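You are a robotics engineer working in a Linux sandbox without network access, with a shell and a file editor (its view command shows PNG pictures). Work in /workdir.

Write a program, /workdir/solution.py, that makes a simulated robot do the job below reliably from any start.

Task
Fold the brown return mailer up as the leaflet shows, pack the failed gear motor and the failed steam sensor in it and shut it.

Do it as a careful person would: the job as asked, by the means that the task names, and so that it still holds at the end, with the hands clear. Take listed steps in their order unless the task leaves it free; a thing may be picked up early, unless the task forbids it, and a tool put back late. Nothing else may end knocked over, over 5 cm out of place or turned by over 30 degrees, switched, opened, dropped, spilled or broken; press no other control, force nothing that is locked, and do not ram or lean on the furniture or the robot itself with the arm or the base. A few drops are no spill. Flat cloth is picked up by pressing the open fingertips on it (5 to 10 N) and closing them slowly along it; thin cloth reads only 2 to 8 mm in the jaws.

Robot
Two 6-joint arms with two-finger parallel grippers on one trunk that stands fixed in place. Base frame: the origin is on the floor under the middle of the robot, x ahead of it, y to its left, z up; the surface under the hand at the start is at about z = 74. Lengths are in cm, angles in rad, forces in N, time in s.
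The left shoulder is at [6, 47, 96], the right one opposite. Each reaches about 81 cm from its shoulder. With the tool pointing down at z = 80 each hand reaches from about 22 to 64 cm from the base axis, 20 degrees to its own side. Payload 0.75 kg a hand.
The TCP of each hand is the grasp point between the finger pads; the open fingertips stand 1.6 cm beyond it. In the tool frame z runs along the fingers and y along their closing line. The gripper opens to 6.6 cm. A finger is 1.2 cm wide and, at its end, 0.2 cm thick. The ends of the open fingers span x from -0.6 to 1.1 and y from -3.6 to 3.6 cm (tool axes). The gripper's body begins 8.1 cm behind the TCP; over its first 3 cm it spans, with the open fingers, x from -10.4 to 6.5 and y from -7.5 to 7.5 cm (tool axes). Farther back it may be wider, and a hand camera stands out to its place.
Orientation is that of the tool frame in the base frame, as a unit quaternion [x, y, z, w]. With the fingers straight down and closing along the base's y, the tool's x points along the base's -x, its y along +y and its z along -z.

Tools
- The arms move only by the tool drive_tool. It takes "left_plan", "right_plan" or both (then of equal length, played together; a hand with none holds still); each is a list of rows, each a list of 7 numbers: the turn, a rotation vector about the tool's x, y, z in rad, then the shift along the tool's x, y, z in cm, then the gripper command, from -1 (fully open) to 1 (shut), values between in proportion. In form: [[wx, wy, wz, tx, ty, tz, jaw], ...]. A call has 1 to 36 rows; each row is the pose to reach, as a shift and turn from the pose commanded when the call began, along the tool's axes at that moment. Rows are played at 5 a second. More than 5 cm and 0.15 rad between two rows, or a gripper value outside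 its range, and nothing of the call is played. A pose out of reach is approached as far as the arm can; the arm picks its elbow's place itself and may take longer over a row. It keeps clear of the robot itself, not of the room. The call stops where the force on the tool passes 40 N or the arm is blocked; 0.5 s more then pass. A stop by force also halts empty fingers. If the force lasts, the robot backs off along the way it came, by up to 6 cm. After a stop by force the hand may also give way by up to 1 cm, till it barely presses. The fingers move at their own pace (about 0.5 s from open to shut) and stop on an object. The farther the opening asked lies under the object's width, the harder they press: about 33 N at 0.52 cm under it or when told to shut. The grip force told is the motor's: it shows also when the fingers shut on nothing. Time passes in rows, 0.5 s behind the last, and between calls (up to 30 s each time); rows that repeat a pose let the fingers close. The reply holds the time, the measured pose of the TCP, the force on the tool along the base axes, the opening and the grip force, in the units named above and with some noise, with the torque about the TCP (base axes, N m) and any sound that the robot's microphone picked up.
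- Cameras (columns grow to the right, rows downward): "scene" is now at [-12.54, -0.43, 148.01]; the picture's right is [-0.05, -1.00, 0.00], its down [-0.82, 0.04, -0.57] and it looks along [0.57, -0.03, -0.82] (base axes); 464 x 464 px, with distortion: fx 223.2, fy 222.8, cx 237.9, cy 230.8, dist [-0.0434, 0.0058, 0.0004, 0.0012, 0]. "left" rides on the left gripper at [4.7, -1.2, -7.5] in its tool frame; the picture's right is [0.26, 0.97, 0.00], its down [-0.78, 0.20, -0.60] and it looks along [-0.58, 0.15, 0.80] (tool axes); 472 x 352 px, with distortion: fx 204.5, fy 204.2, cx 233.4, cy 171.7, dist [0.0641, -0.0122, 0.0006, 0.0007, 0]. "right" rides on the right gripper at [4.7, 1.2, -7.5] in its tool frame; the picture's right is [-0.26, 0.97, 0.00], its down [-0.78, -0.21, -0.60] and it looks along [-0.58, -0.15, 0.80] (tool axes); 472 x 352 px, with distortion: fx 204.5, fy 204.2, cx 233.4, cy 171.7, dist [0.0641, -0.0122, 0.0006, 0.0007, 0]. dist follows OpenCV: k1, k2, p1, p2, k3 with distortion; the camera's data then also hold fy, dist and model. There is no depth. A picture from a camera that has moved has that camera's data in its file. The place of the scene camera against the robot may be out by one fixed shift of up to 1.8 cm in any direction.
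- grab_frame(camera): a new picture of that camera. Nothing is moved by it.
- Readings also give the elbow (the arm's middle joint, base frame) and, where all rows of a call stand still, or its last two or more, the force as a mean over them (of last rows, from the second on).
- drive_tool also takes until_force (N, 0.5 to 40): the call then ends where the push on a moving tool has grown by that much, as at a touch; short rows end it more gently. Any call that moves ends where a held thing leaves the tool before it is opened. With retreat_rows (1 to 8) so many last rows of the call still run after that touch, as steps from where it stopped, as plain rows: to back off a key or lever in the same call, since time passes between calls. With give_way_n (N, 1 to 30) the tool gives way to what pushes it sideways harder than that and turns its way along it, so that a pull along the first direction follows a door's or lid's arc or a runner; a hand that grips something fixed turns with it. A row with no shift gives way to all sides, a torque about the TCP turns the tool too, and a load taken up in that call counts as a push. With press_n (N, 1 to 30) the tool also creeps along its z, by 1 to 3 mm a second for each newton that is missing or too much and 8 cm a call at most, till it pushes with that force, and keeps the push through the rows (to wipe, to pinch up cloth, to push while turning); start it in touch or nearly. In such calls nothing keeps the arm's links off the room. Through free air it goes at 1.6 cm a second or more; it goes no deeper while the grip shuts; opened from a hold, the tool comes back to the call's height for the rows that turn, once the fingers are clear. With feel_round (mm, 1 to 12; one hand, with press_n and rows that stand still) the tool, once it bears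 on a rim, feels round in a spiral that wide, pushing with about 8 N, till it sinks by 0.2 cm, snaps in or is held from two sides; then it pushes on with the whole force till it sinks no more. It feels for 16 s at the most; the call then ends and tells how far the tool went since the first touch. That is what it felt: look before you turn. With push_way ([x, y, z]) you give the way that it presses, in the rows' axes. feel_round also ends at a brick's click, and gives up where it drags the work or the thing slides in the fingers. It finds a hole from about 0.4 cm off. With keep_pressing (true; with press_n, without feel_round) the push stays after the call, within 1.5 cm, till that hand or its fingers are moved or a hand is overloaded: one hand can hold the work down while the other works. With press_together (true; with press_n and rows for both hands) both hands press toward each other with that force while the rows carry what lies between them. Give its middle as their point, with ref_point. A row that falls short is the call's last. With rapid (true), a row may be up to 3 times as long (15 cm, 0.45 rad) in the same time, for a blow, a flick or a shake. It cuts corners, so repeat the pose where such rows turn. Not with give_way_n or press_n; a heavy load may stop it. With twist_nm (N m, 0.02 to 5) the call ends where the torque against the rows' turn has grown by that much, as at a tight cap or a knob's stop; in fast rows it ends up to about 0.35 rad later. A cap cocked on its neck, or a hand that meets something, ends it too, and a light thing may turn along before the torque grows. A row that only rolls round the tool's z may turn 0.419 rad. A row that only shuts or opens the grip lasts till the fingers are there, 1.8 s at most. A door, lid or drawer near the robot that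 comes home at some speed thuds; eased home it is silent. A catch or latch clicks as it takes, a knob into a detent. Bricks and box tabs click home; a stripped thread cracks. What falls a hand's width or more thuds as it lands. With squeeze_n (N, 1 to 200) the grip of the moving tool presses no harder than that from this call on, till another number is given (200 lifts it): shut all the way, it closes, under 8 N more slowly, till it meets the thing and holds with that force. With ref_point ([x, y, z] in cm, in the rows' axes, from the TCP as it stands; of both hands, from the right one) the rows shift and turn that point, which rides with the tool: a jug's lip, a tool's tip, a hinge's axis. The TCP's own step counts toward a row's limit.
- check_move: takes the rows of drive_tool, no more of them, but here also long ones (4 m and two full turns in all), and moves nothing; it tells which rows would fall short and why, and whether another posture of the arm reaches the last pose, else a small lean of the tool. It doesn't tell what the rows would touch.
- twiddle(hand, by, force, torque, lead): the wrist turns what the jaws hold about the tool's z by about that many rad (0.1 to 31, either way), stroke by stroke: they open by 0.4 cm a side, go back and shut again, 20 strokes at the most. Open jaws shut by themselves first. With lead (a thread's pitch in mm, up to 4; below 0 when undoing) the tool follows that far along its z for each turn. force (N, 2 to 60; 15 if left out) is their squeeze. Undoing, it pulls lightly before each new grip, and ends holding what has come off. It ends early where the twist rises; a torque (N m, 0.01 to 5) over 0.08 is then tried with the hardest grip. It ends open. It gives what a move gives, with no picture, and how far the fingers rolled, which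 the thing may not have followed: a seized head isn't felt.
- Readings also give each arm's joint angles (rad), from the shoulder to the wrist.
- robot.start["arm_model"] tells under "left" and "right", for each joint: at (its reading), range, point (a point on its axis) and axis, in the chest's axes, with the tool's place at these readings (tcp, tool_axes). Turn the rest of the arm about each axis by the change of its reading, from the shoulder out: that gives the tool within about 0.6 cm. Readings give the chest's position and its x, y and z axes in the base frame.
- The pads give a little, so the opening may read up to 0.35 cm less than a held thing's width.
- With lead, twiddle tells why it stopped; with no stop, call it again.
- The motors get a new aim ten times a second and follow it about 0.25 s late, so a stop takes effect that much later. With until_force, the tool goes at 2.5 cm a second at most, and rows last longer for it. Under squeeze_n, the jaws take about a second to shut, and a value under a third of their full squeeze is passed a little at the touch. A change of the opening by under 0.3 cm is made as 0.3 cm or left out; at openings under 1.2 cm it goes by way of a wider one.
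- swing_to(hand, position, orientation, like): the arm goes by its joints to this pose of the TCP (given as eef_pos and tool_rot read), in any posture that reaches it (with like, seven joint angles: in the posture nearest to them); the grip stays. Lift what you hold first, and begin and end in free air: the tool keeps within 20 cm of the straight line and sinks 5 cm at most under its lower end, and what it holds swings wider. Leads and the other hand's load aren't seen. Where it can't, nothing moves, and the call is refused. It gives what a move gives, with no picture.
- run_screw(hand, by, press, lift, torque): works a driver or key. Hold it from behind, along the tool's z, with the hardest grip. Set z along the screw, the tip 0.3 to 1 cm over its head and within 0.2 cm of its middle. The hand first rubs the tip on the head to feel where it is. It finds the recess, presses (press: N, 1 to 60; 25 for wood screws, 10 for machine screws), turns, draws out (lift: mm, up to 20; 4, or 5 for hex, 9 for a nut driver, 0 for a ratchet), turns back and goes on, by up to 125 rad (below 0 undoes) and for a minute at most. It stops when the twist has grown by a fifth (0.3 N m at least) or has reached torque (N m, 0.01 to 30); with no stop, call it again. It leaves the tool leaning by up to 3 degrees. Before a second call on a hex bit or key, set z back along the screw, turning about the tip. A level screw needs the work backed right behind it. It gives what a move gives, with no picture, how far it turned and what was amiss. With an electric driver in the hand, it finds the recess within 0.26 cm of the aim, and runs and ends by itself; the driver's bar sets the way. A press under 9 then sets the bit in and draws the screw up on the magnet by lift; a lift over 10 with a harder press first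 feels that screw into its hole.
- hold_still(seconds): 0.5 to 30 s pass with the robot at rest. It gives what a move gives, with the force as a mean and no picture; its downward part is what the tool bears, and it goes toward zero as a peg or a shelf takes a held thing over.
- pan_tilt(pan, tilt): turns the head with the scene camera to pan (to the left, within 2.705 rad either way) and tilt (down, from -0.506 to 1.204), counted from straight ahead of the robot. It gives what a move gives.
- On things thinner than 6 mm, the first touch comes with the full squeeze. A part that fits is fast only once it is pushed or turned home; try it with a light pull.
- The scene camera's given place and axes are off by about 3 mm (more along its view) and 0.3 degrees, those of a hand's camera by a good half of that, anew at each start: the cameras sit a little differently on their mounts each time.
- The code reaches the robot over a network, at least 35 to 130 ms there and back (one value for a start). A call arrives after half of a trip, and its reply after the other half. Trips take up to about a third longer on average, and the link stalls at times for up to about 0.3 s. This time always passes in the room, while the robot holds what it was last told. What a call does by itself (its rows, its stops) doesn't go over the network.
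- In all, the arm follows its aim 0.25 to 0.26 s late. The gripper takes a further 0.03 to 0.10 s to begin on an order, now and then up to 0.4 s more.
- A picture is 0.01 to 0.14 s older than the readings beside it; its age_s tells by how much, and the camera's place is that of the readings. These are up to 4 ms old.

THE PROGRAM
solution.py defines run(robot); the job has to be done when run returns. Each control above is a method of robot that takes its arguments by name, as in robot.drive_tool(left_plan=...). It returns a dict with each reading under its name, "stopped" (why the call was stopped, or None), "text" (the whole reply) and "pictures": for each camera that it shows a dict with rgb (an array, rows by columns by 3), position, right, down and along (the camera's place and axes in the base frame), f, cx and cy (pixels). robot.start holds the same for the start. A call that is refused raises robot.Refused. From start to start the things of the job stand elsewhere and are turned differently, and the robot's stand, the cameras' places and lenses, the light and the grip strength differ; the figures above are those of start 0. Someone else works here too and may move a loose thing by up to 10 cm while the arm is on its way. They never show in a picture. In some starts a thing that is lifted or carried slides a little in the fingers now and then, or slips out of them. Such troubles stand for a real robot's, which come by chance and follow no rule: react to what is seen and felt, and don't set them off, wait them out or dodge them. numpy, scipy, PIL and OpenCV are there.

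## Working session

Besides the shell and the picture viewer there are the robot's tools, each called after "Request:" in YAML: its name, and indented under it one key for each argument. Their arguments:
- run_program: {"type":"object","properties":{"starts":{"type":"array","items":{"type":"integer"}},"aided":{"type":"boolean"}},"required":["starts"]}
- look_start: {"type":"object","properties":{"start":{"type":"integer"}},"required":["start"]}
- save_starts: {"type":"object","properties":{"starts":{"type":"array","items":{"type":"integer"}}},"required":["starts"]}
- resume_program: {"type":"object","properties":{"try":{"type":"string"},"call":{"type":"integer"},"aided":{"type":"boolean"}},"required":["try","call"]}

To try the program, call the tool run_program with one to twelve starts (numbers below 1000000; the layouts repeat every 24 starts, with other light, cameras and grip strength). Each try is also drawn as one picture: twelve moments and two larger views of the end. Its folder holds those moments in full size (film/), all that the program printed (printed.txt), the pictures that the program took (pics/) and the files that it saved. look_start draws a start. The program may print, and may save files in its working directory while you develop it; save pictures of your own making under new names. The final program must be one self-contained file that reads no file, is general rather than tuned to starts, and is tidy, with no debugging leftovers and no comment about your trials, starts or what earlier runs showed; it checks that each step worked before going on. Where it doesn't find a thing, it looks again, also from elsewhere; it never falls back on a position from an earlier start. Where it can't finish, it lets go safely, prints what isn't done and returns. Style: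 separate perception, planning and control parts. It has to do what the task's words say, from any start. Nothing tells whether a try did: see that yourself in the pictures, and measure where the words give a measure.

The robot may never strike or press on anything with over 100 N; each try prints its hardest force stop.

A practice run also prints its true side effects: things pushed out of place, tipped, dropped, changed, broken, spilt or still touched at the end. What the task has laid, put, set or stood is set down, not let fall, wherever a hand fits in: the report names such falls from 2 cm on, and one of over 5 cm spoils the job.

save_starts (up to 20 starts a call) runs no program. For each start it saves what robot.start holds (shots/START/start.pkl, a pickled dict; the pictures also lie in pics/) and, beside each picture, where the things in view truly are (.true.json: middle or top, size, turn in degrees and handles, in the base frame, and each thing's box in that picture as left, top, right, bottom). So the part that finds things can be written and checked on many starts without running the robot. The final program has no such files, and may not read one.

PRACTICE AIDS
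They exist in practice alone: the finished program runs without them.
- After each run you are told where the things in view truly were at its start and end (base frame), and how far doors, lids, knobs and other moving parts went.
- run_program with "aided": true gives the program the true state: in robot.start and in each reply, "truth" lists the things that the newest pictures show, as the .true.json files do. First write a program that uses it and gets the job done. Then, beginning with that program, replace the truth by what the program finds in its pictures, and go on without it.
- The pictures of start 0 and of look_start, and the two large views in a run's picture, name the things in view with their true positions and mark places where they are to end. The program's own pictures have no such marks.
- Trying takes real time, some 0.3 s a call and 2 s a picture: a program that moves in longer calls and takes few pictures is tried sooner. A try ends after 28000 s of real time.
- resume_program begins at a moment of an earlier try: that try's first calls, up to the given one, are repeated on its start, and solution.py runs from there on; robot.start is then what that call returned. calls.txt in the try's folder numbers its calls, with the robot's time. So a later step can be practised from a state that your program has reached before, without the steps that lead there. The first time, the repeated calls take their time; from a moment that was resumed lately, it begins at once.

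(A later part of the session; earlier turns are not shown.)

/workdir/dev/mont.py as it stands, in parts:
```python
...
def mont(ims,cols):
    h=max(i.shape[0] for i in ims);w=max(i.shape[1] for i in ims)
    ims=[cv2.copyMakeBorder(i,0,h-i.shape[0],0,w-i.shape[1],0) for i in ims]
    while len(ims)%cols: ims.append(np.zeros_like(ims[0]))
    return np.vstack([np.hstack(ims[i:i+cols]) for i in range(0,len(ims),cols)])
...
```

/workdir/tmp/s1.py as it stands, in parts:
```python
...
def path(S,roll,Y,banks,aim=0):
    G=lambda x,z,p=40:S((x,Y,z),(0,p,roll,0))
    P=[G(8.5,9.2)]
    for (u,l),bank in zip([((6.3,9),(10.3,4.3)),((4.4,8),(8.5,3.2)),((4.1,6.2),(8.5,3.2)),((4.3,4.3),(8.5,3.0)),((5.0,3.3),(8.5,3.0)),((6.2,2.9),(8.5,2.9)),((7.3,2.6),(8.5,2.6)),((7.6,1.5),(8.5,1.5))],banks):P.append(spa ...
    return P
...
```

Request:
run_program:
  starts: [23,2]
  aided: true

```text
start 23: the program ran to its end; ended at 309 s after 214 calls; force stops 0; side effects: wr box lid is still touched; picture: runs/075_start23/film.png
truly, at the start (base frame, cm): brown return mailer middle [35.1, -1.9, 74.1], turned -82.0 degrees; failed gear motor middle [39.5, 29.3, 74.9], turned -104.0 degrees; brown return mailer inside top [35.5, -1.9, 74.3], turned -82.0 degrees; failed steam sensor middle [30.6, -28.9, 74.9], turned -89.0 degrees; brown return mailer right inner wall middle [37.6, -19.4, 74.1], turned to -0.0 degrees (shut 90.0, open 0.0); brown return mailer right wall top middle [37.2, -16.2, 74.1], turned to -0.0 degrees (shut 90.0, open 0.0); brown return mailer right outer wall middle [36.7, -13.0, 74.1], turned to -0.0 degrees (shut 90.0, open 0.0); brown return mailer right front ear middle [29.0, -13.0, 74.1], turned to -0.0 degrees (shut 90.0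, open 0.0); brown return mailer right back ear middle [44.1, -10.8, 74.1], turned to 0.0 degrees (shut 90.0, open 0.0); brown return mailer left inner wall middle [32.6, 15.5, 74.1], turned to -0.0 degrees (shut 90.0, open 0.0); brown return mailer left wall top middle [33.0, 12.4, 74.1], turned to -0.0 degrees (shut 90.0, open 0.0); brown return mailer left outer wall middle [33.5, 9.2, 74.1], turned to -0.0 degrees (shut 90.0, open 0.0); brown return mailer left front ear middle [26.1, 7.0, 74.1], turned to -0.0 degrees (shut 90.0, open 0.0); brown return mailer left back ear middle [41.2, 9.2, 74.1], turned to 0.0 degrees (shut 90.0, open 0.0); brown return mailer right lid wing middle [51.7, -8.9, 74.1], turned to 0.0 degrees (shut 90.0, open 0.0); brown return mailer front wall middle [27.4, -3.0, 74.1], turned to 0.0 degrees (shut 90.0, open 0.0)
truly, at the end (base frame, cm): brown return mailer middle [35.6, 0.4, 74.2], turned -91.0 degrees; failed gear motor middle [42.7, 39.2, 74.9], turned -104.0 degrees; brown return mailer inside top [36.0, 0.4, 74.3], turned -91.0 degrees; failed steam sensor middle [42.6, -39.1, 74.9], turned -55.0 degrees; brown return mailer left lid wing middle [41.0, 9.6, 84.7], turned to 0.3 degrees (shut 90.0, open 0.0); brown return mailer left back ear middle [38.5, 8.4, 76.9], turned to 88.7 degrees (shut 90.0, open 0.0); brown return mailer lid middle [40.9, 0.3, 84.7], turned to -2.8 degrees (shut 90.0, open 0.0); brown return mailer back wall middle [40.6, 0.3, 77.1], turned to 88.9 degrees (shut 90.0, open 0.0); brown return mailer left front ear middle [32.5, 8.4, 77.2], turned to 88.5 degrees (shut 90.0, open 0.0); brown return mailer left outer wall middle [35.7, 11.6, 74.2], turned to 0.6 degrees (shut 90.0, open 0.0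); brown return mailer left wall top middle [35.8, 14.8, 74.2], turned to 0.4 degrees (shut 90.0, open 0.0); brown return mailer tuck flap middle [41.4, 0.3, 91.9], turned to 1.1 degrees (shut 90.0, open 0.0); brown return mailer front wall middle [30.3, 0.4, 77.0], turned to 81.5 degrees (shut 90.0, open 0.0); brown return mailer left inner wall middle [35.8, 18.0, 74.3], turned to 0.2 degrees (shut 90.0, open 0.0); brown return mailer right lid wing middle [40.8, -9.0, 84.7], turned to 0.8 degrees (shut 90.0, open 0.0); brown return mailer right back ear middle [38.3, -7.7, 76.9], turned to 88.8 degrees (shut 90.0, open 0.0)
truly, parts that move: brown return mailer right inner wall turns from 90 (shut) to 0 (open) degrees: -0 at the start, -0 to 0.1 on the way, 0.1 at the end; brown return mailer right wall top turns from 90 (shut) to 0 (open) degrees: -0 at the start, -0 to 0.1 on the way, 0.1 at the end; brown return mailer right outer wall turns from 90 (shut) to 0 (open) degrees: -0 at the start, -0 to 0.6 on the way, 0.4 at the end; brown return mailer right front ear turns from 90 (shut) to 0 (open) degrees: -0 at the start, -18.4 to 172 on the way, 88.7 at the end; brown return mailer right back ear turns from 90 (shut) to 0 (open) degrees: 0 at the start, -10.1 to 172 on the way, 88.8 at the end; brown return mailer left inner wall turns from 90 (shut) to 0 (open) degrees: -0 at the start, -0 to 0.3 on the way, 0.2 at the end; brown return mailer left wall top turns from 90 (shut) to 0 (open) degrees: -0 at the start, -0 to 0.5 on the way, 0.4 at the end; brown return mailer left outer wall turns from 90 (shut) to 0 (open) degrees: -0 at the start, -0 to 2.3 on the way, 0.6 at the end
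ALL DONE (resume call 213) t=309

start 2: the program ran to its end; ended at 125 s after 115 calls; force stops 0; side effects: wr box is still touched; picture: runs/075_start2/film.png
truly, at the start (base frame, cm): brown return mailer middle [39.8, -1.9, 74.1], turned -121.0 degrees; failed gear motor middle [48.8, 31.7, 74.9], turned 27.0 degrees; brown return mailer inside top [40.2, -2.1, 74.3], turned -121.0 degrees; failed steam sensor middle [36.8, -23.9, 74.9], turned -167.0 degrees; brown return mailer right inner wall middle [30.7, -17.0, 74.1], turned to -0.0 degrees (shut 90.0, open 0.0); brown return mailer right wall top middle [32.3, -14.3, 74.1], turned to -0.0 degrees (shut 90.0, open 0.0); brown return mailer right back ear middle [41.2, -14.5, 74.1], turned to 0.0 degrees (shut 90.0, open 0.0); brown return mailer right outer wall middle [34.0, -11.5, 74.1], turned to -0.0 degrees (shut 90.0, open 0.0); brown return mailer right lid wing middle [48.2, -17.9, 74.1], turned to 0.0 degrees (shut 90.0, open 0.0); brown return mailer right front ear middle [28.1, -6.6, 74.1], turned to -0.0 degrees (shut 90.0, open 0.0); brown return mailer back wall middle [46.5, -5.9, 74.1], turned to -0.0 degrees (shut 90.0, open 0.0); brown return mailer lid middle [53.1, -9.9, 74.1], turned to -0.0 degrees (shut 90.0, open 0.0); brown return mailer front wall middle [33.2, 2.1, 74.1], turned to 0.0 degrees (shut 90.0, open 0.0); brown return mailer left front ear middle [38.5, 10.7, 74.1], turned to -0.0 degrees (shut 90.0, open 0.0); brown return mailer tuck flap middle [59.3, -13.6, 74.1], turned to -0.0 degrees (shut 90.0, open 0.0); brown return mailer left back ear middle [51.6, 2.8, 74.1], turned to 0.0 degrees (shut 90.0, open 0.0)
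truly, at the end (base frame, cm): brown return mailer middle [36.7, -22.0, 104.3], turned -119.0 degrees; failed gear motor middle [42.3, 39.3, 74.9], turned 27.0 degrees; brown return mailer inside top [36.8, -22.2, 104.6], turned -119.0 degrees; failed steam sensor middle [42.5, -38.9, 74.9], turned 126.0 degrees; brown return mailer right front ear middle [27.9, -25.3, 95.9], turned to 0.1 degrees (shut 90.0, open 0.0); brown return mailer front wall middle [32.3, -17.3, 100.1], turned to 11.8 degrees (shut 90.0, open 0.0); brown return mailer right outer wall middle [31.8, -30.9, 99.5], turned to 0.5 degrees (shut 90.0, open 0.0); brown return mailer right wall top middle [30.4, -33.5, 98.2], turned to -0.0 degrees (shut 90.0, open 0.0); brown return mailer right inner wall middle [29.0, -35.9, 96.8], turned to -0.0 degrees (shut 90.0, open 0.0); brown return mailer right back ear middle [36.3, -34.7, 104.5], turned to 0.1 degrees (shut 90.0, open 0.0); brown return mailer back wall middle [40.9, -26.8, 108.9], turned to -0.1 degrees (shut 90.0, open 0.0); brown return mailer left front ear middle [36.8, -9.3, 104.5], turned to -0.0 degrees (shut 90.0, open 0.0); brown return mailer left outer wall middle [41.7, -13.1, 109.1], turned to 0.1 degrees (shut 90.0, open 0.0); brown return mailer left wall top middle [43.1, -10.5, 110.5], turned to -0.0 degrees (shut 90.0, open 0.0); brown return mailer left back ear middle [45.2, -18.7, 113.1], turned to 0.0 degrees (shut 90.0, open 0.0); brown return mailer right lid wing middle [40.8, -38.8, 109.5], turned to 0.0 degrees (shut 90.0, open 0.0)
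truly, parts that move: brown return mailer right inner wall turns from 90 (shut) to 0 (open) degrees: -0 at the start, -0 to -0 on the way, -0 at the end; brown return mailer right wall top turns from 90 (shut) to 0 (open) degrees: -0 at the start, -0 to -0 on the way, -0 at the end; brown return mailer right back ear turns from 90 (shut) to 0 (open) degrees: 0 at the start, 0 to 0.1 on the way, 0.1 at the end; brown return mailer right outer wall turns from 90 (shut) to 0 (open) degrees: -0 at the start, -0 to 0.5 on the way, 0.5 at the end; brown return mailer right lid wing turns from 90 (shut) to 0 (open) degrees: 0 at the start, 0 to 0 on the way, 0 at the end; brown return mailer right front ear turns from 90 (shut) to 0 (open) degrees: -0 at the start, -0 to 0.1 on the way, 0.1 at the end; brown return mailer back wall turns from 90 (shut) to 0 (open) degrees: -0 at the start, -0.1 to 0.1 on the way, -0.1 at the end; brown return mailer lid turns from 90 (shut) to 0 (open) degrees: -0 at the start, -0 to -0 on the way, -0 at the end
Could not fold the front wall up: the front wall's edge did not come up.
Could not fold the front wall up: the mailer does not look as it should.
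Could not draw back: the robot refused drive_tool: row 1 steps farther than a row can; nothing moved.
Not done from fold the front wall up
```

```bash
cd /workdir; dev/lg 075_start23 | sed -n '/=== 3/,$p' | head -90
```

```text
=== 3 fold the front wall up (resume call 58) t=64
[61] LOOK fold_front_wall:205 lr 0.2s ag[0.95, 0.94] d[-0.02  0.    0.09] 0.5  
PLAN plan_edge_clamp 0.2s ['right', 5.5]
[62] 67s move lift_front_edge:137<fold_front_wall:206 | r [5.3 -7.1 4.5] e[-0.3 0.5 0.6] F[-2 1 2] w6.59 |
[65] LOOK lift_front_edge:138<fold_front_wall:206 lr 0.1s ag[0.93] d[-0.02  0.    0.06] 0.5  
[68] 70s reach lift_front_edge:139<fold_front_wall:206 | r [5.6 -7.7 1. ] e[0.1 0. -0. ] F[2 -2 -2] w6.59 |
[69] 71s move lift_front_edge:140<fold_front_wall:206 | r [5.3 -7.4 0.8] e[-0.2 0.3 0.5] F[0 0 3] w6.59 |
[70] 73s press lift_front_edge:141<fold_front_wall:206 | r [5.4 -7.4 0.1] e[0. 0. 0.] F[6 -6 20] w6.59 |
[71] 74s press lift_front_edge:146<fold_front_wall:206 | r [5.3 -7.4 0.1] e[0. 0. 0.] F[10 -8 15] w6.59 |
[72] 80s press lift_front_edge:147<fold_front_wall:206 | r [5.2 -7.4 0.1] e[0. 0. 0.] F[6 -6 13] w6.51 | box[35.2, -1.9, 74.1] 8 t0
[73] 82s press lift_front_edge:149<fold_front_wall:206 | r [5.2 -7.3 0.8] e[0. 0. 0.] F[11 -11 22] w6.47 | F=15
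[74] 84s press lift_front_edge:151<fold_front_wall:206 | r [5.3 -6.9 1.7] e[0. 0. 0.] F[8 -9 20] w6.29 | box[35.2, -1.8, 74.1] 8 t0 F=34
[75] 85s move lift_front_edge:155<fold_front_wall:206 | r [6. -6.8 3.9] e[0.6 -0.3 -1.8] F[-1 1 -4] w6.59 | box[35.2, -1.8, 74.2] 8 t0 F=11
[76] 87s move park:35<lift_front_edge:157 | r [18.6 -0.1 16.7] e[0.5 -0.1 -1.3] F[-2 7 -1] w6.59 |
[79] LOOK fold_front_wall:207 lr 0.2s ag[0.92, 0.93] d[-0.02 -0.05 -0.01] 0.2  
PLAN plan_scoop 0.1s ['right', -10]
[80] 90s move scoop_front_wall:165<fold_front_wall:210 | r [3.5 -8.4 2.7] e[0.6 -0.2 -1.5] F[-2 1 2] w6.59 | l [8. 2.3 9.4] e[0.1 -0. 0.4] F[5 -4 2] w0.0 |
[81] 92s reach scoop_front_wall:166<fold_front_wall:210 | l [3. 2.2 1.6] e[0. -0.1 -0.1] F[5 -3 4] w0.0 |
[82] 93s move scoop_front_wall:167<fold_front_wall:210 | l [2.9 2.3 1. ] e[-0.1 -0.1 0.1] F[5 -4 4] w0.0 |
[83] 95s press scoop_front_wall:168<fold_front_wall:210 | l [2.4 2.6 0.8] e[-0. 0. 0.] F[14 -9 22] w0.0 | box[35.2, -1.9, 74.1] 8 t0
[85] 97s reach scoop_front_wall:169<fold_front_wall:210 | r [2.7 -8. 1.2] e[-0.1 -0.1 -0. ] F[-2 1 2] w6.59 |
[86] 98s move scoop_front_wall:170<fold_front_wall:210 | r [2.8 -8. 0.6] e[-0. -0.2 -0. ] F[3 -3 4] w6.59 |
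[87] 100s press scoop_front_wall:171<fold_front_wall:210 | r [2.7 -7.3 0.3] e[0. 0. 0.] F[7 -8 4] w6.59 | box[35.3, -1.9, 74.1] 8 t0
[88] 102s press scoop_front_wall:176<fold_front_wall:210 | r [2.7 -7.1 1. ] e[0. 0. 0.] F[1 -7 -4] w6.59 | box[35.3, -2.0, 74.1] 8 t0 F=18
[89] 104s press scoop_front_wall:176<fold_front_wall:210 | r [2.7 -6.1 3. ] e[0. 0. 0.] F[2 -7 -4] w6.59 | box[35.6, -2.1, 74.1] 10 t0 F=40
[90] 106s press scoop_front_wall:176<fold_front_wall:210 | r [2.9 -3. 5.4] e[0. 0. 0.] F[1 -5 -5] w6.59 | box[35.7, -2.1, 74.2] 10 t0 F=77
[91] 109s move scoop_front_wall:179<fold_front_wall:210 | r [2.4 -5.3 3.8] e[0.2 0.4 -0.1] F[-5 5 1] w0.22 | box[35.7, -2.2, 74.2] 10 t0 F=83
[92] 112s move scoop_front_wall:181<fold_front_wall:210 | l [18.7 -0.2 16.6] e[0.3 -0.3 -1.4] F[-6 4 -2] w6.55 | box[35.7, -2.1, 74.2] 10 t1
[93] 113s move carry:63<fold_front_wall:213 | r [2.4 -5.4 4.5] e[0.5 0.6 -0.1] F[-3 2 -4] w0.22 | box[36.0, -2.7, 74.5] 9 t3 F=81 B=3
[94] 114s move carry:64<fold_front_wall:213 | r [2.5 -5.6 4.8] e[-0.1 1.1 0.3] F[6 -1 1] w0.22 | l [18.1 -1.6 16.5] e[-0.1 -0.7 -1.4] F[1 -7 0] w6.55 | box[35.2, -3.5, 74.8] -19 t5 F=76
[96] 116s reach carry:67<fold_front_wall:213 | r [2.6 -5.6 3.9] e[0.1 0.1 -0.1] F[0 1 3] w0.22 | box[34.3, -3.5, 74.2] -20 t0 F=81 B=0
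[97] 117s move bear:71<carry:68 | r [2.6 -5.6 3.8] e[0.1 0.1 -0.1] F[0 2 8] w0.22 | box[34.2, -3.5, 74.2] -20 t0
[99] LOOK fold_front_wall:214 l 0.1s ag[0.94] d[-0.06  0.   -0.04] 0.7  
[100] 121s move overfold:190<fold_front_wall:216 | r [2.5 -2. 2.4] e[0. -0.1 0.1] F[6 -3 16] w0.22 | box[34.2, -3.5, 74.1] -19 t0 F=141 lfe=-6 rfe=-6
[101] 136s wait overfold:192<fold_front_wall:216 | F=145 lfe=-18 rfe=-18
[102] 140s move overfold:193<fold_front_wall:216 | r [2.4 -5.3 3.8] e[0. -0.2 -0.1] F[-6 1 0] w0.22 | box[34.0, -3.6, 74.1] -20 t0 F=86 lfe=-7 rfe=-7
=== 4 fold the back wall up (resume call 102) t=140
[103] 141s move fold_back_wall:230 | r [2.4 -5.3 4.3] e[0.1 -0.2 -0.6] F[0 1 -6] w0.22 | box[33.9, -3.7, 74.5] -20 t1
[104] 144s move fold_back_wall:232 | r [2.4 -5.2 5.3] e[-0.1 -0.4 -0.2] F[5 -8 0] w0.22 | l [18.5 -0.5 16.9] e[0.4 -0.2 -1. ] F[-6 2 0] w6.55 | box[34.4, 2.8, 75.2] 24 t5 F=81
[106] 146s reach fold_back_wall:233 | r [2.4 -5.3 8.9] e[-0.1 0.1 0.2] F[-4 7 -2] w0.22 | box[34.7, 3.1, 78.3] 26 t11 F=72
[108] LOOK fold_back_wall:236 l 0.1s ag[0.95, 0.94] d[-0.18  0.03 -0.14] 0.4 rfe=0/-7 
[109] 149s swing fold_back_wall:239 | l [16.7 7.8 9.7] e[-0. 0. 0.] F[2 -4 2] w6.55 | box[34.7, 3.1, 78.4] 26 t11
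[110] 150s reach fold_back_wall:240 | l [14.5 10. 6.4] e[0. 0.1 -0.3] F[3 -4 3] w6.55 |
[112] LOOK fold_back_wall:241 l 0.1s ag[0.88, 0.87] d[-0.08  0.05 -0.25] 0.8 F=49/72 lfe=-1/-7 rfe=0/-7 
[114] 153s reach fold_back_wall:243 | l [8.5 8.3 2.9] e[-0. 0.1 -0.1] F[3 -1 -1] w5.07 |
[115] 159s move close_on:42<fold_back_wall:245 | l [8.5 8.2 2.9] e[-0.2 -0. -0.1] F[1 1 0] w0.26 | box[34.8, 3.0, 78.3] 26 t14 F=69 B=3 L=4 lbe=42
[116] 162s move fold_back_wall:250 | l [8.8 7.3 3.2] e[-0. 0.5 0.3] F[-4 5 -2] w0.3 | r [2.4 -5.6 4.1] e[-0.2 0. 0.3] F[0 0 1] w0.22 | box[34.8, 3.1, 74.7] 25 t3 F=83 B=32 L=1 lbe=33
[117] 163s move fold_back_wall:254 | l [8.7 6.6 3.4] e[0.1 0.5 0.1] F[-2 2 5] w0.22 | box[34.7, 3.3, 74.4] 25 t1 F=81 B=53 lbe=24
[118] 164s move release:84<fold_back_wall:255 | r [2.5 -5.6 4. ] e[-0.3 0. 0.2] F[-1 0 1] w0.22 |
[119] 165s move withdraw:94<release:85 | r [2.7 -5.2 4. ] e[0.1 0. -0. ] F[-1 2 1] w3.03 | box[34.4, 3.3, 74.3] 24 t2
[120] 167s move withdraw:98<release:85 | r [17.6 -5.7 13.2] e[0.1 0.2 0.2] F[-3 7 -2] w3.03 | box[34.4, 3.3, 74.3] 24 t1
[121] 168s move park:35<withdraw:101 | r [18.6 1.1 18.3] e[0.4 0.1 0.3] F[1 -7 -1] w6.59 |
[122] 174s move overfold:190<fold_back_wall:257 | l [8.7 2.5 2.4] e[0.2 0.3 -0. ] F[6 0 2] w0.18 | box[34.3, 3.0, 74.1] 25 t0 B=140 lbe=-24
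[123] 189s wait overfold:192<fold_back_wall:257 | box[34.2, 2.7, 74.2] 24 t1 rbe=-10
[124] 193s move overfold:193<fold_back_wall:257 | l [9. 5. 3.7] e[-0. -0.1 -0.1] F[2 -1 -6] w0.18 | box[34.9, 2.7, 74.8] 27 t3 B=84 lbe=6 lo=2
[125] 194s move release:84<fold_back_wall:259 | l [8.9 5.1 3.8] e[-0.1 -0.1 0.1] F[3 -1 -7] w0.18 | box[35.0, 2.7, 74.9] 28 t4
[126] 195s move withdraw:94<release:85 | l [8.9 5.1 3.8] e[0. -0. -0.] F[0 1 0] w3.0 | box[35.0, 2.7, 74.1] 28 t0 B=82 lbe=1
[127] 197s move withdraw:98<release:85 | l [17.7 4.8 13.2] e[0.2 0.1 0.2] F[-4 1 -6] w3.0 | rbe=-1
[128] 199s swing withdraw:100<release:85 | l [19.1 0.2 16.8] e[-0. 0. 0.] F[-1 0 -5] w3.0 |
[129] 200s move park:35<withdraw:101 | l [18.4 0.1 18.7] e[-0.2 -0.1 0.6] F[-1 0 -6] w6.59 |
[132] LOOK check_walls:263<fold_back_wall:260 lr 0.3s ag[0.89, 0.89] d[-0.1  -0.02  0.07] 0.1  
=== 5 fold the left front ear in (resume call 132) t=200
[135] LOOK take:50<fold_ear:275 lr 0.1s ag[0.88] d[-0.08 -0.02  0.05] 0.1  
[136] 203s reach take:51<fold_ear:275 | r [5.2 -6.5 10.8] e[-0.1 0.1 0. ] F[2 -6 1] w3.48 |
[137] 205s reach take:52<fold_ear:275 | r [2.3 -5.6 4. ] e[0.1 -0. 0. ] F[2 -5 2] w3.48 |
[138] 206s move close_on:42<take:53 | r [2.2 -5.5 4.1] e[0. 0.1 0.1] F[3 -6 2] w0.22 | box[35.1, 2.7, 74.2] 28 t0
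[139] 207s move carry:63<fold_ear:276 | r [2.2 -5.5 4.2] e[0.1 -0. -0.3] F[1 0 -6] w0.22 | box[35.0, 2.6, 74.2] 28 t1
[140] 210s move carry:64<fold_ear:276 | r [2.2 -5.4 4.7] e[0. 0.1 0.1] F[7 -2 1] w0.22 | l [17.8 -0.2 18.5] e[-0.2 -0. 0.5] F[2 -7 -1] w6.59 | box[38.8, 0.0, 74.5] -16 t3
[142] 212s reach carry:67<fold_ear:276 | r [2.3 -5.4 4.1] e[-0.1 0.1 0.1] F[-3 0 2] w0.22 | box[38.9, 0.2, 74.2] -16 t0 F=84
[143] 213s move bear:71<carry:68 | r [2.2 -5.5 4.1] e[-0.1 -0.1 0. ] F[-2 1 15] w0.22 | box[38.8, 0.2, 74.2] -15 t0
[145] LOOK sweep:268<fold_ear:277 l 0.1s ag[0.9] d[-0.08  0.06 -0.  ] -0.1 rfe=-0/-7 
[147] 216s reach sweep:269<fold_ear:277 | l [11. -9.4 3.1] e[-0.1 -0. -0. ] F[0 1 2] w4.18 |
[148] 221s move sweep:270<fold_ear:277 | l [6. -5.3 3.3] e[0.2 0.3 -0.2] F[-4 11 -8] w0.52 | box[39.0, 0.0, 74.2] -17 t0 F=81 B=80 lfe=172
[149] 224s move fold_ear:278 | l [13.9 -4.5 8.4] e[0.1 0. -0.4] F[-1 6 -5] w5.25 | lfe=89
[150] 226s move park:35<fold_ear:280 | l [18.4 -1.1 17.6] e[0.3 -0.2 -0.4] F[0 1 -4] w6.59 |
=== 6 fold the right front ear in (resume call 150) t=226
[151] 226s move release:84<take:49 | r [2.3 -5.6 4.1] e[-0.1 0. 0. ] F[-2 1 4] w0.22 | box[39.0, 0.0, 74.1] -17 t0
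[152] 228s move withdraw:94<release:85 | r [2.5 -5.7 3.9] e[0.2 -0.1 -0.1] F[-1 0 0] w3.03 |
[153] 230s move withdraw:98<release:85 | r [17.1 -6.1 13.1] e[0.1 -0.2 0.1] F[-5 3 -1] w3.03 |
[154] 231s move park:35<withdraw:101 | r [18. 0.1 17.8] e[0.2 -0.1 -0.2] F[-1 -2 -4] w6.59 |
[157] LOOK take:50<fold_ear:275 lr 0.1s ag[0.89] d[-0.14 -0.01  0.1 ] 0.3  
[158] 233s reach take:51<fold_ear:275 | l [5.3 -6.3 10.9] e[0.1 0.1 0. ] F[4 -5 2] w3.48 |
[159] 235s reach take:52<fold_ear:275 | l [2.1 -5.4 4. ] e[-0. 0.1 -0.1] F[3 -5 2] w3.48 |
[160] 236s move close_on:42<take:53 | l [2.1 -5.5 4. ] e[-0.1 0.1 -0.1] F[4 -5 2] w0.22 | box[39.1, -0.1, 74.2] -17 t0
[161] 237s move carry:63<fold_ear:276 | l [2.1 -5.4 4.2] e[-0. -0. -0.5] F[-1 0 -5] w0.22 | box[38.9, 0.1, 74.3] -17 t1
[162] 239s move carry:64<fold_ear:276 | l [2.2 -5.4 4.5] e[-0. 0.1 -0.1] F[7 -2 2] w0.22 | r [17.9 -0.5 17.7] e[-0.1 -0.2 -0.3] F[1 -7 -2] w6.59 | box[38.9, 0.1, 74.4] 16 t3
[163] 240s reach carry:67<fold_ear:276 | l [2.1 -5.4 4.1] e[-0.1 0.1 0.1] F[1 0 2] w0.22 | box[38.9, 0.1, 74.2] 16 t1
[164] 240s move bear:71<carry:68 | l [2.1 -5.4 4. ] e[-0.1 0.1 -0. ] F[-1 1 19] w0.22 | box[38.8, 0.1, 74.2] 16 t0
[166] LOOK sweep:268<fold_ear:277 r 0.1s ag[0.9] d[-0.02  0.02 -0.05] 0.2  
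[168] 244s reach sweep:269<fold_ear:277 | r [11. -9.2 2.9] e[-0. 0.1 -0.1] F[-1 2 1] w4.18 |
```

```bash
cd /workdir; dev/lg 075_start2 | sed -n '/=== 3/,$p' | head -70; dev/lg 075_start23 'LOOK|close_on|sweep:270|fold_ear:278|END' | tail -17
```

```text
=== 3 fold the front wall up (resume call 62) t=66
[65] LOOK fold_front_wall:205 lr 0.2s ag[0.93, 0.93] d[-0.03 -0.    0.12] -0.0  
PLAN plan_edge_clamp 0.2s ['right', 5.5]
[66] 69s move lift_front_edge:137<fold_front_wall:206 | r [5.6 -7.7 4.1] e[0.1 0.1 0.2] F[-1 0 2] w6.59 |
[69] LOOK lift_front_edge:138<fold_front_wall:206 lr 0.1s ag[0.9] d[-0.03  0.01  0.07] -0.0  
[70] 71s reach lift_front_edge:139<fold_front_wall:206 | r [5.5 -7.8 1.1] e[-0. -0.1 0. ] F[-1 0 3] w6.59 |
[71] 72s move lift_front_edge:140<fold_front_wall:206 | r [5.5 -7.8 0.2] e[0. -0. -0.1] F[1 1 3] w6.59 |
[72] 74s press lift_front_edge:141<fold_front_wall:206 | r [5.4 -7.7 -0.1] e[0. 0. 0.] F[12 0 18] w6.59 |
[73] 79s press lift_front_edge:147<fold_front_wall:206 | r [5.4 -7.6 -0.1] e[0. 0. 0.] F[11 1 17] w6.24 | box[39.9, -1.9, 74.2] -31 t0
[74] 81s press lift_front_edge:149<fold_front_wall:206 | r [5.3 -7.6 0.7] e[0. 0. 0.] F[11 0 17] w6.18 | box[39.9, -1.9, 74.1] -31 t0 F=15
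[75] 83s press lift_front_edge:151<fold_front_wall:206 | r [5.2 -7.6 1.5] e[0. 0. 0.] F[11 -3 18] w5.47 | F=29
[76] 85s move lift_front_edge:155<fold_front_wall:206 | r [5.6 -7.3 4.1] e[0.5 0.3 -1.5] F[-7 1 -3] w6.58 | box[40.2, -2.2, 74.2] -31 t0 F=8
[77] 87s move park:35<lift_front_edge:157 | r [18.3 -0.5 17. ] e[0.3 0.1 -1. ] F[-5 1 -1] w6.58 |
[80] LOOK fold_front_wall:207 lr 0.2s ag[0.93, 0.93] d[-0.07  0.02  0.03] 0.5  
## Could not fold the front wall up: the front wall's edge did not come up.
[81] 88s move withdraw:94<recover:497 | l [18.1 -0.7 17. ] e[-0. -0. -0.] F[-1 -1 1] w6.58 |
[82] 90s move withdraw:98<recover:497 | l [22. -0.6 24.8] e[0.2 0. -0.3] F[-2 -15 -4] w6.58 |
[83] 91s move park:35<withdraw:101 | l [17.8 -0.3 17.5] e[-0.2 -0. -0.5] F[1 14 1] w6.58 |
[84] 92s move withdraw:94<recover:497 | r [18.5 -0.3 17. ] e[0. 0. 0.] F[-4 1 0] w6.58 |
[85] 93s move withdraw:98<recover:497 | r [22.2 -0.4 25.2] e[0.1 0. 0.1] F[-1 0 -3] w6.58 |
[86] 94s move park:35<withdraw:101 | r [18.1 0. 17.9] e[0.1 -0.1 -0.1] F[-1 0 3] w6.58 |
[89] LOOK fold_front_wall:205 lr 0.2s ag[0.93, 0.94] d[-0.08  0.03  0.01] 0.5  
PLAN plan_edge_clamp 0.4s ['right', 5.5]
[90] 98s move lift_front_edge:137<fold_front_wall:206 | r [5.5 -7.8 3.8] e[-0. -0. -0.] F[-1 0 2] w6.58 |
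[93] LOOK lift_front_edge:138<fold_front_wall:206 lr 0.1s ag[0.92] d[-0.06  0.05  0.01] 0.5  
[96] 100s reach lift_front_edge:139<fold_front_wall:206 | r [5.8 -7.8 0.8] e[0.2 -0.1 -0.2] F[1 0 -3] w6.58 |
[97] 102s move lift_front_edge:140<fold_front_wall:206 | r [5.6 -7.8 0.4] e[0. -0.1 0.2] F[3 0 3] w6.58 |
[98] 104s press lift_front_edge:141<fold_front_wall:206 | r [5.5 -7.8 -0.1] e[0. 0. 0.] F[15 0 18] w6.58 |
[99] 104s press lift_front_edge:146<fold_front_wall:206 | r [5.4 -7.7 -0.1] e[0. 0. 0.] F[11 -1 16] w6.58 |
[100] 106s press lift_front_edge:146<fold_front_wall:206 | r [5.5 -7.7 -0.1] e[0. 0. 0.] F[11 -1 18] w6.58 | box[40.2, -2.1, 74.2] -31 t0
[101] 111s press lift_front_edge:147<fold_front_wall:206 | r [5.5 -7.6 -0.1] e[0. 0. 0.] F[8 1 15] w6.11 | box[40.3, -2.1, 74.2] -31 t0
[102] 113s press lift_front_edge:149<fold_front_wall:206 | r [5.3 -7.7 0.6] e[0. 0. 0.] F[6 -1 14] w5.73 | box[40.3, -2.1, 74.1] -31 t0 F=22
[103] 114s press lift_front_edge:151<fold_front_wall:206 | r [5.3 -7.5 1.3] e[0. 0. 0.] F[12 -2 20] w5.58 | box[40.4, -2.1, 74.2] -32 t0 F=36
[104] 116s move lift_front_edge:155<fold_front_wall:206 | r [5.3 -7.9 3.7] e[0.5 0.2 -1.8] F[-1 0 -5] w6.59 | box[41.0, -3.1, 76.6] -31 t4 F=12
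[105] 118s move park:35<lift_front_edge:157 | r [3.3 -7.3 16.8] e[0.4 0.2 -1.2] F[-6 1 -1] w6.58 | box[38.9, -18.8, 95.9] -29 t44
[108] LOOK fold_front_wall:207 lr 0.8s ag[0.05, 0.16, 0.02, 0.01, 0.1, 0.05] FAILED box[38.9, -18.8, 95.8] -29 t44
## Could not fold the front wall up: the mailer does not look as it should.
[109] 120s move withdraw:94<recover:497 | l [32.9 -6.6 17.7] e[0. -0. 0.] F[1 6 1] w6.58 | box[38.9, -18.8, 95.9] -29 t45
[110] 121s move withdraw:98<recover:497 | l [37. -6.4 25.8] e[0.3 -0. 0.1] F[-2 -14 -4] w6.58 | box[38.8, -18.8, 96.0] -29 t46
[111] 122s move park:35<withdraw:101 | l [33.5 -6.3 17.7] e[0.3 0. -0.3] F[0 16 0] w6.58 | box[38.7, -18.8, 96.0] -29 t47
[112] 123s move withdraw:94<recover:497 | r [3.3 -7.1 16.7] e[-0. -0. 0.] F[-3 1 -4] w6.58 | box[38.7, -18.8, 96.1] -29 t47
[113] 125s move withdraw:98<recover:497 | r [3.2 -7.2 25. ] e[0. -0. 0.2] F[-2 0 -4] w6.58 | box[36.8, -22.0, 104.3] -29 t47
[114] 125s move park:35<withdraw:101 | r [3.2 -7.2 25. ] e[0. 0. 0.] F[-2 0 -4] w6.58 |
## Could not draw back: the robot refused drive_tool: row 1 steps farther than a row can; nothing moved.
## Not done from fold the front wall up
END box[36.7, -22.0, 104.3] -29 t47 F=12 motor[42.3, 39.3, 74.9] 27 t0 sensor[42.5, -38.9, 74.9] 126 t0
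[149] 224s move fold_ear:278 | l [13.9 -4.5 8.4] e[0.1 0. -0.4] F[-1 6 -5] w5.25 | lfe=89
[157] LOOK take:50<fold_ear:275 lr 0.1s ag[0.89] d[-0.14 -0.01  0.1 ] 0.3  
[160] 236s move close_on:42<take:53 | l [2.1 -5.5 4. ] e[-0.1 0.1 -0.1] F[4 -5 2] w0.22 | box[39.1, -0.1, 74.2] -17 t0
[166] LOOK sweep:268<fold_ear:277 r 0.1s ag[0.9] d[-0.02  0.02 -0.05] 0.2  
[169] 249s move sweep:270<fold_ear:277 | r [6. -5.3 3.3] e[0.2 0.4 -0.2] F[-3 10 0] w0.52 | box[39.1, 0.4, 74.2] 18 t0 rfe=172
[170] 252s move fold_ear:278 | r [13.9 -4.8 8.3] e[0.1 -0.2 -0.4] F[-1 6 -5] w5.25 | rfe=89
[178] LOOK take:50<fold_ear:275 lr 0.1s ag[0.9] d[-0.16  0.03  0.08] 0.4  
[181] 264s move close_on:42<take:53 | r [5.5 6.3 6.7] e[0. 0.2 0. ] F[3 -7 3] w0.18 | box[39.1, 0.4, 74.2] 18 t0
[188] LOOK sweep:268<fold_ear:277 l 0.1s ag[0.95] d[-0.07  0.05 -0.04] 0.6  
[191] 278s move sweep:270<fold_ear:277 | l [6.1 5.2 3.7] e[0.3 0.1 0.2] F[8 -8 7] w0.44 | box[35.5, 0.0, 74.2] 1 t0 lbe=172
[192] 281s move fold_ear:278 | l [13.8 3.7 8.7] e[0. 0.2 -0. ] F[-3 5 -6] w5.33 | box[35.5, 0.1, 74.2] 0 t0 lbe=89
[200] LOOK take:50<fold_ear:275 lr 0.1s ag[0.95] d[-0.12  0.01  0.09] 0.4  
[203] 293s move close_on:42<take:53 | l [5.5 5.8 6.9] e[-0.1 0.2 0.1] F[4 -5 4] w0.18 | box[35.7, 0.2, 74.2] 0 t0
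[208] LOOK sweep:268<fold_ear:277 r 0.1s ag[0.96] d[-0.12  0.02  0.01] -0.1  
[211] 304s move sweep:270<fold_ear:277 | r [5.9 4.9 3.7] e[0.2 0. 0.2] F[7 -6 6] w0.41 | box[35.6, 0.3, 74.2] -1 t0 rbe=172
[212] 307s move fold_ear:278 | r [13.9 3.1 8.6] e[0.1 -0. -0. ] F[-3 5 -5] w5.33 | rbe=89
END box[35.6, 0.4, 74.2] -1 t0 F=82 B=89 L=-3 lfe=88 lbe=89 rfe=89 rbe=89 motor[42.7, 39.2, 74.9] -104 t0 sensor[42.6, -39.1, 74.9] -55 t0
```

```bash
cd /workdir; ls runs/075_start2/pics | tail -8; ls runs/075_start2/film; cat dev/mont.py
```

```text
121_scene.json
121_scene.png
122_left.json
122_left.png
123_right.json
123_right.png
131_scene.json
131_scene.png
00_0s.png
01_14s.png
02_22s.png
03_34s.png
04_46s.png
05_59s.png
06_69s.png
07_85s.png
08_94s.png
09_111s.png
10_118s.png
11_125s.png
import sys,cv2,numpy as np,glob
# mont.py run cols scale names...
def mont(ims,cols):
    h=max(i.shape[0] for i in ims);w=max(i.shape[1] for i in ims)
    ims=[cv2.copyMakeBorder(i,0,h-i.shape[0],0,w-i.shape[1],0) for i in ims]
    while len(ims)%cols: ims.append(np.zeros_like(ims[0]))
    return np.vstack([np.hstack(ims[i:i+cols]) for i in range(0,len(ims),cols)])
if __name__=='__main__':
    run=glob.glob(f'/workdir/runs/{sys.argv[1]}_*')[0];cols=int(sys.argv[2]);sc=float(sys.argv[3]);ims=[]
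    for n in sys.argv[4:]:
        for f in sorted(glob.glob(f'{run}/pics/*{n}*.png')):
            im=cv2.imread(f)
            if 'scene' in f:
                import json;from lib import project
                c={k:np.array(v) for k,v in json.load(open(f[:-3]+'json')).items()};u=project(c,[[37,0,80]])[0].astype(int)
                im=cv2.resize(cv2.getRectSubPix(im,(157,117),(float(u[0]),float(u[1]))),(472,352),interpolation=cv2.INTER_CUBIC)
            else: im=im[::-1,::-1].copy()
            im=(255*(im/255.)**0.75).astype(np.uint8)
            im=cv2.resize(im,None,fx=sc,fy=sc,interpolation=cv2.INTER_CUBIC)
            cv2.putText(im,f.split('/')[-1][:-4],(4,16),0,0.55,(0,255,255),2);ims.append(im)
    cv2.imwrite('/workdir/tmp/a.png',mont(ims,cols))
```

```bash
cd /workdir; python - <<'X'
import cv2,sys;sys.path.insert(0,'dev');from mont import mont
d='runs/075_start2/'
cv2.imwrite('tmp/a.png',mont([cv2.imread(d+f) for f in ('pics/123_right.png','film/09_111s.png','film/10_118s.png')],3))
X
```

```text
(no output)
```

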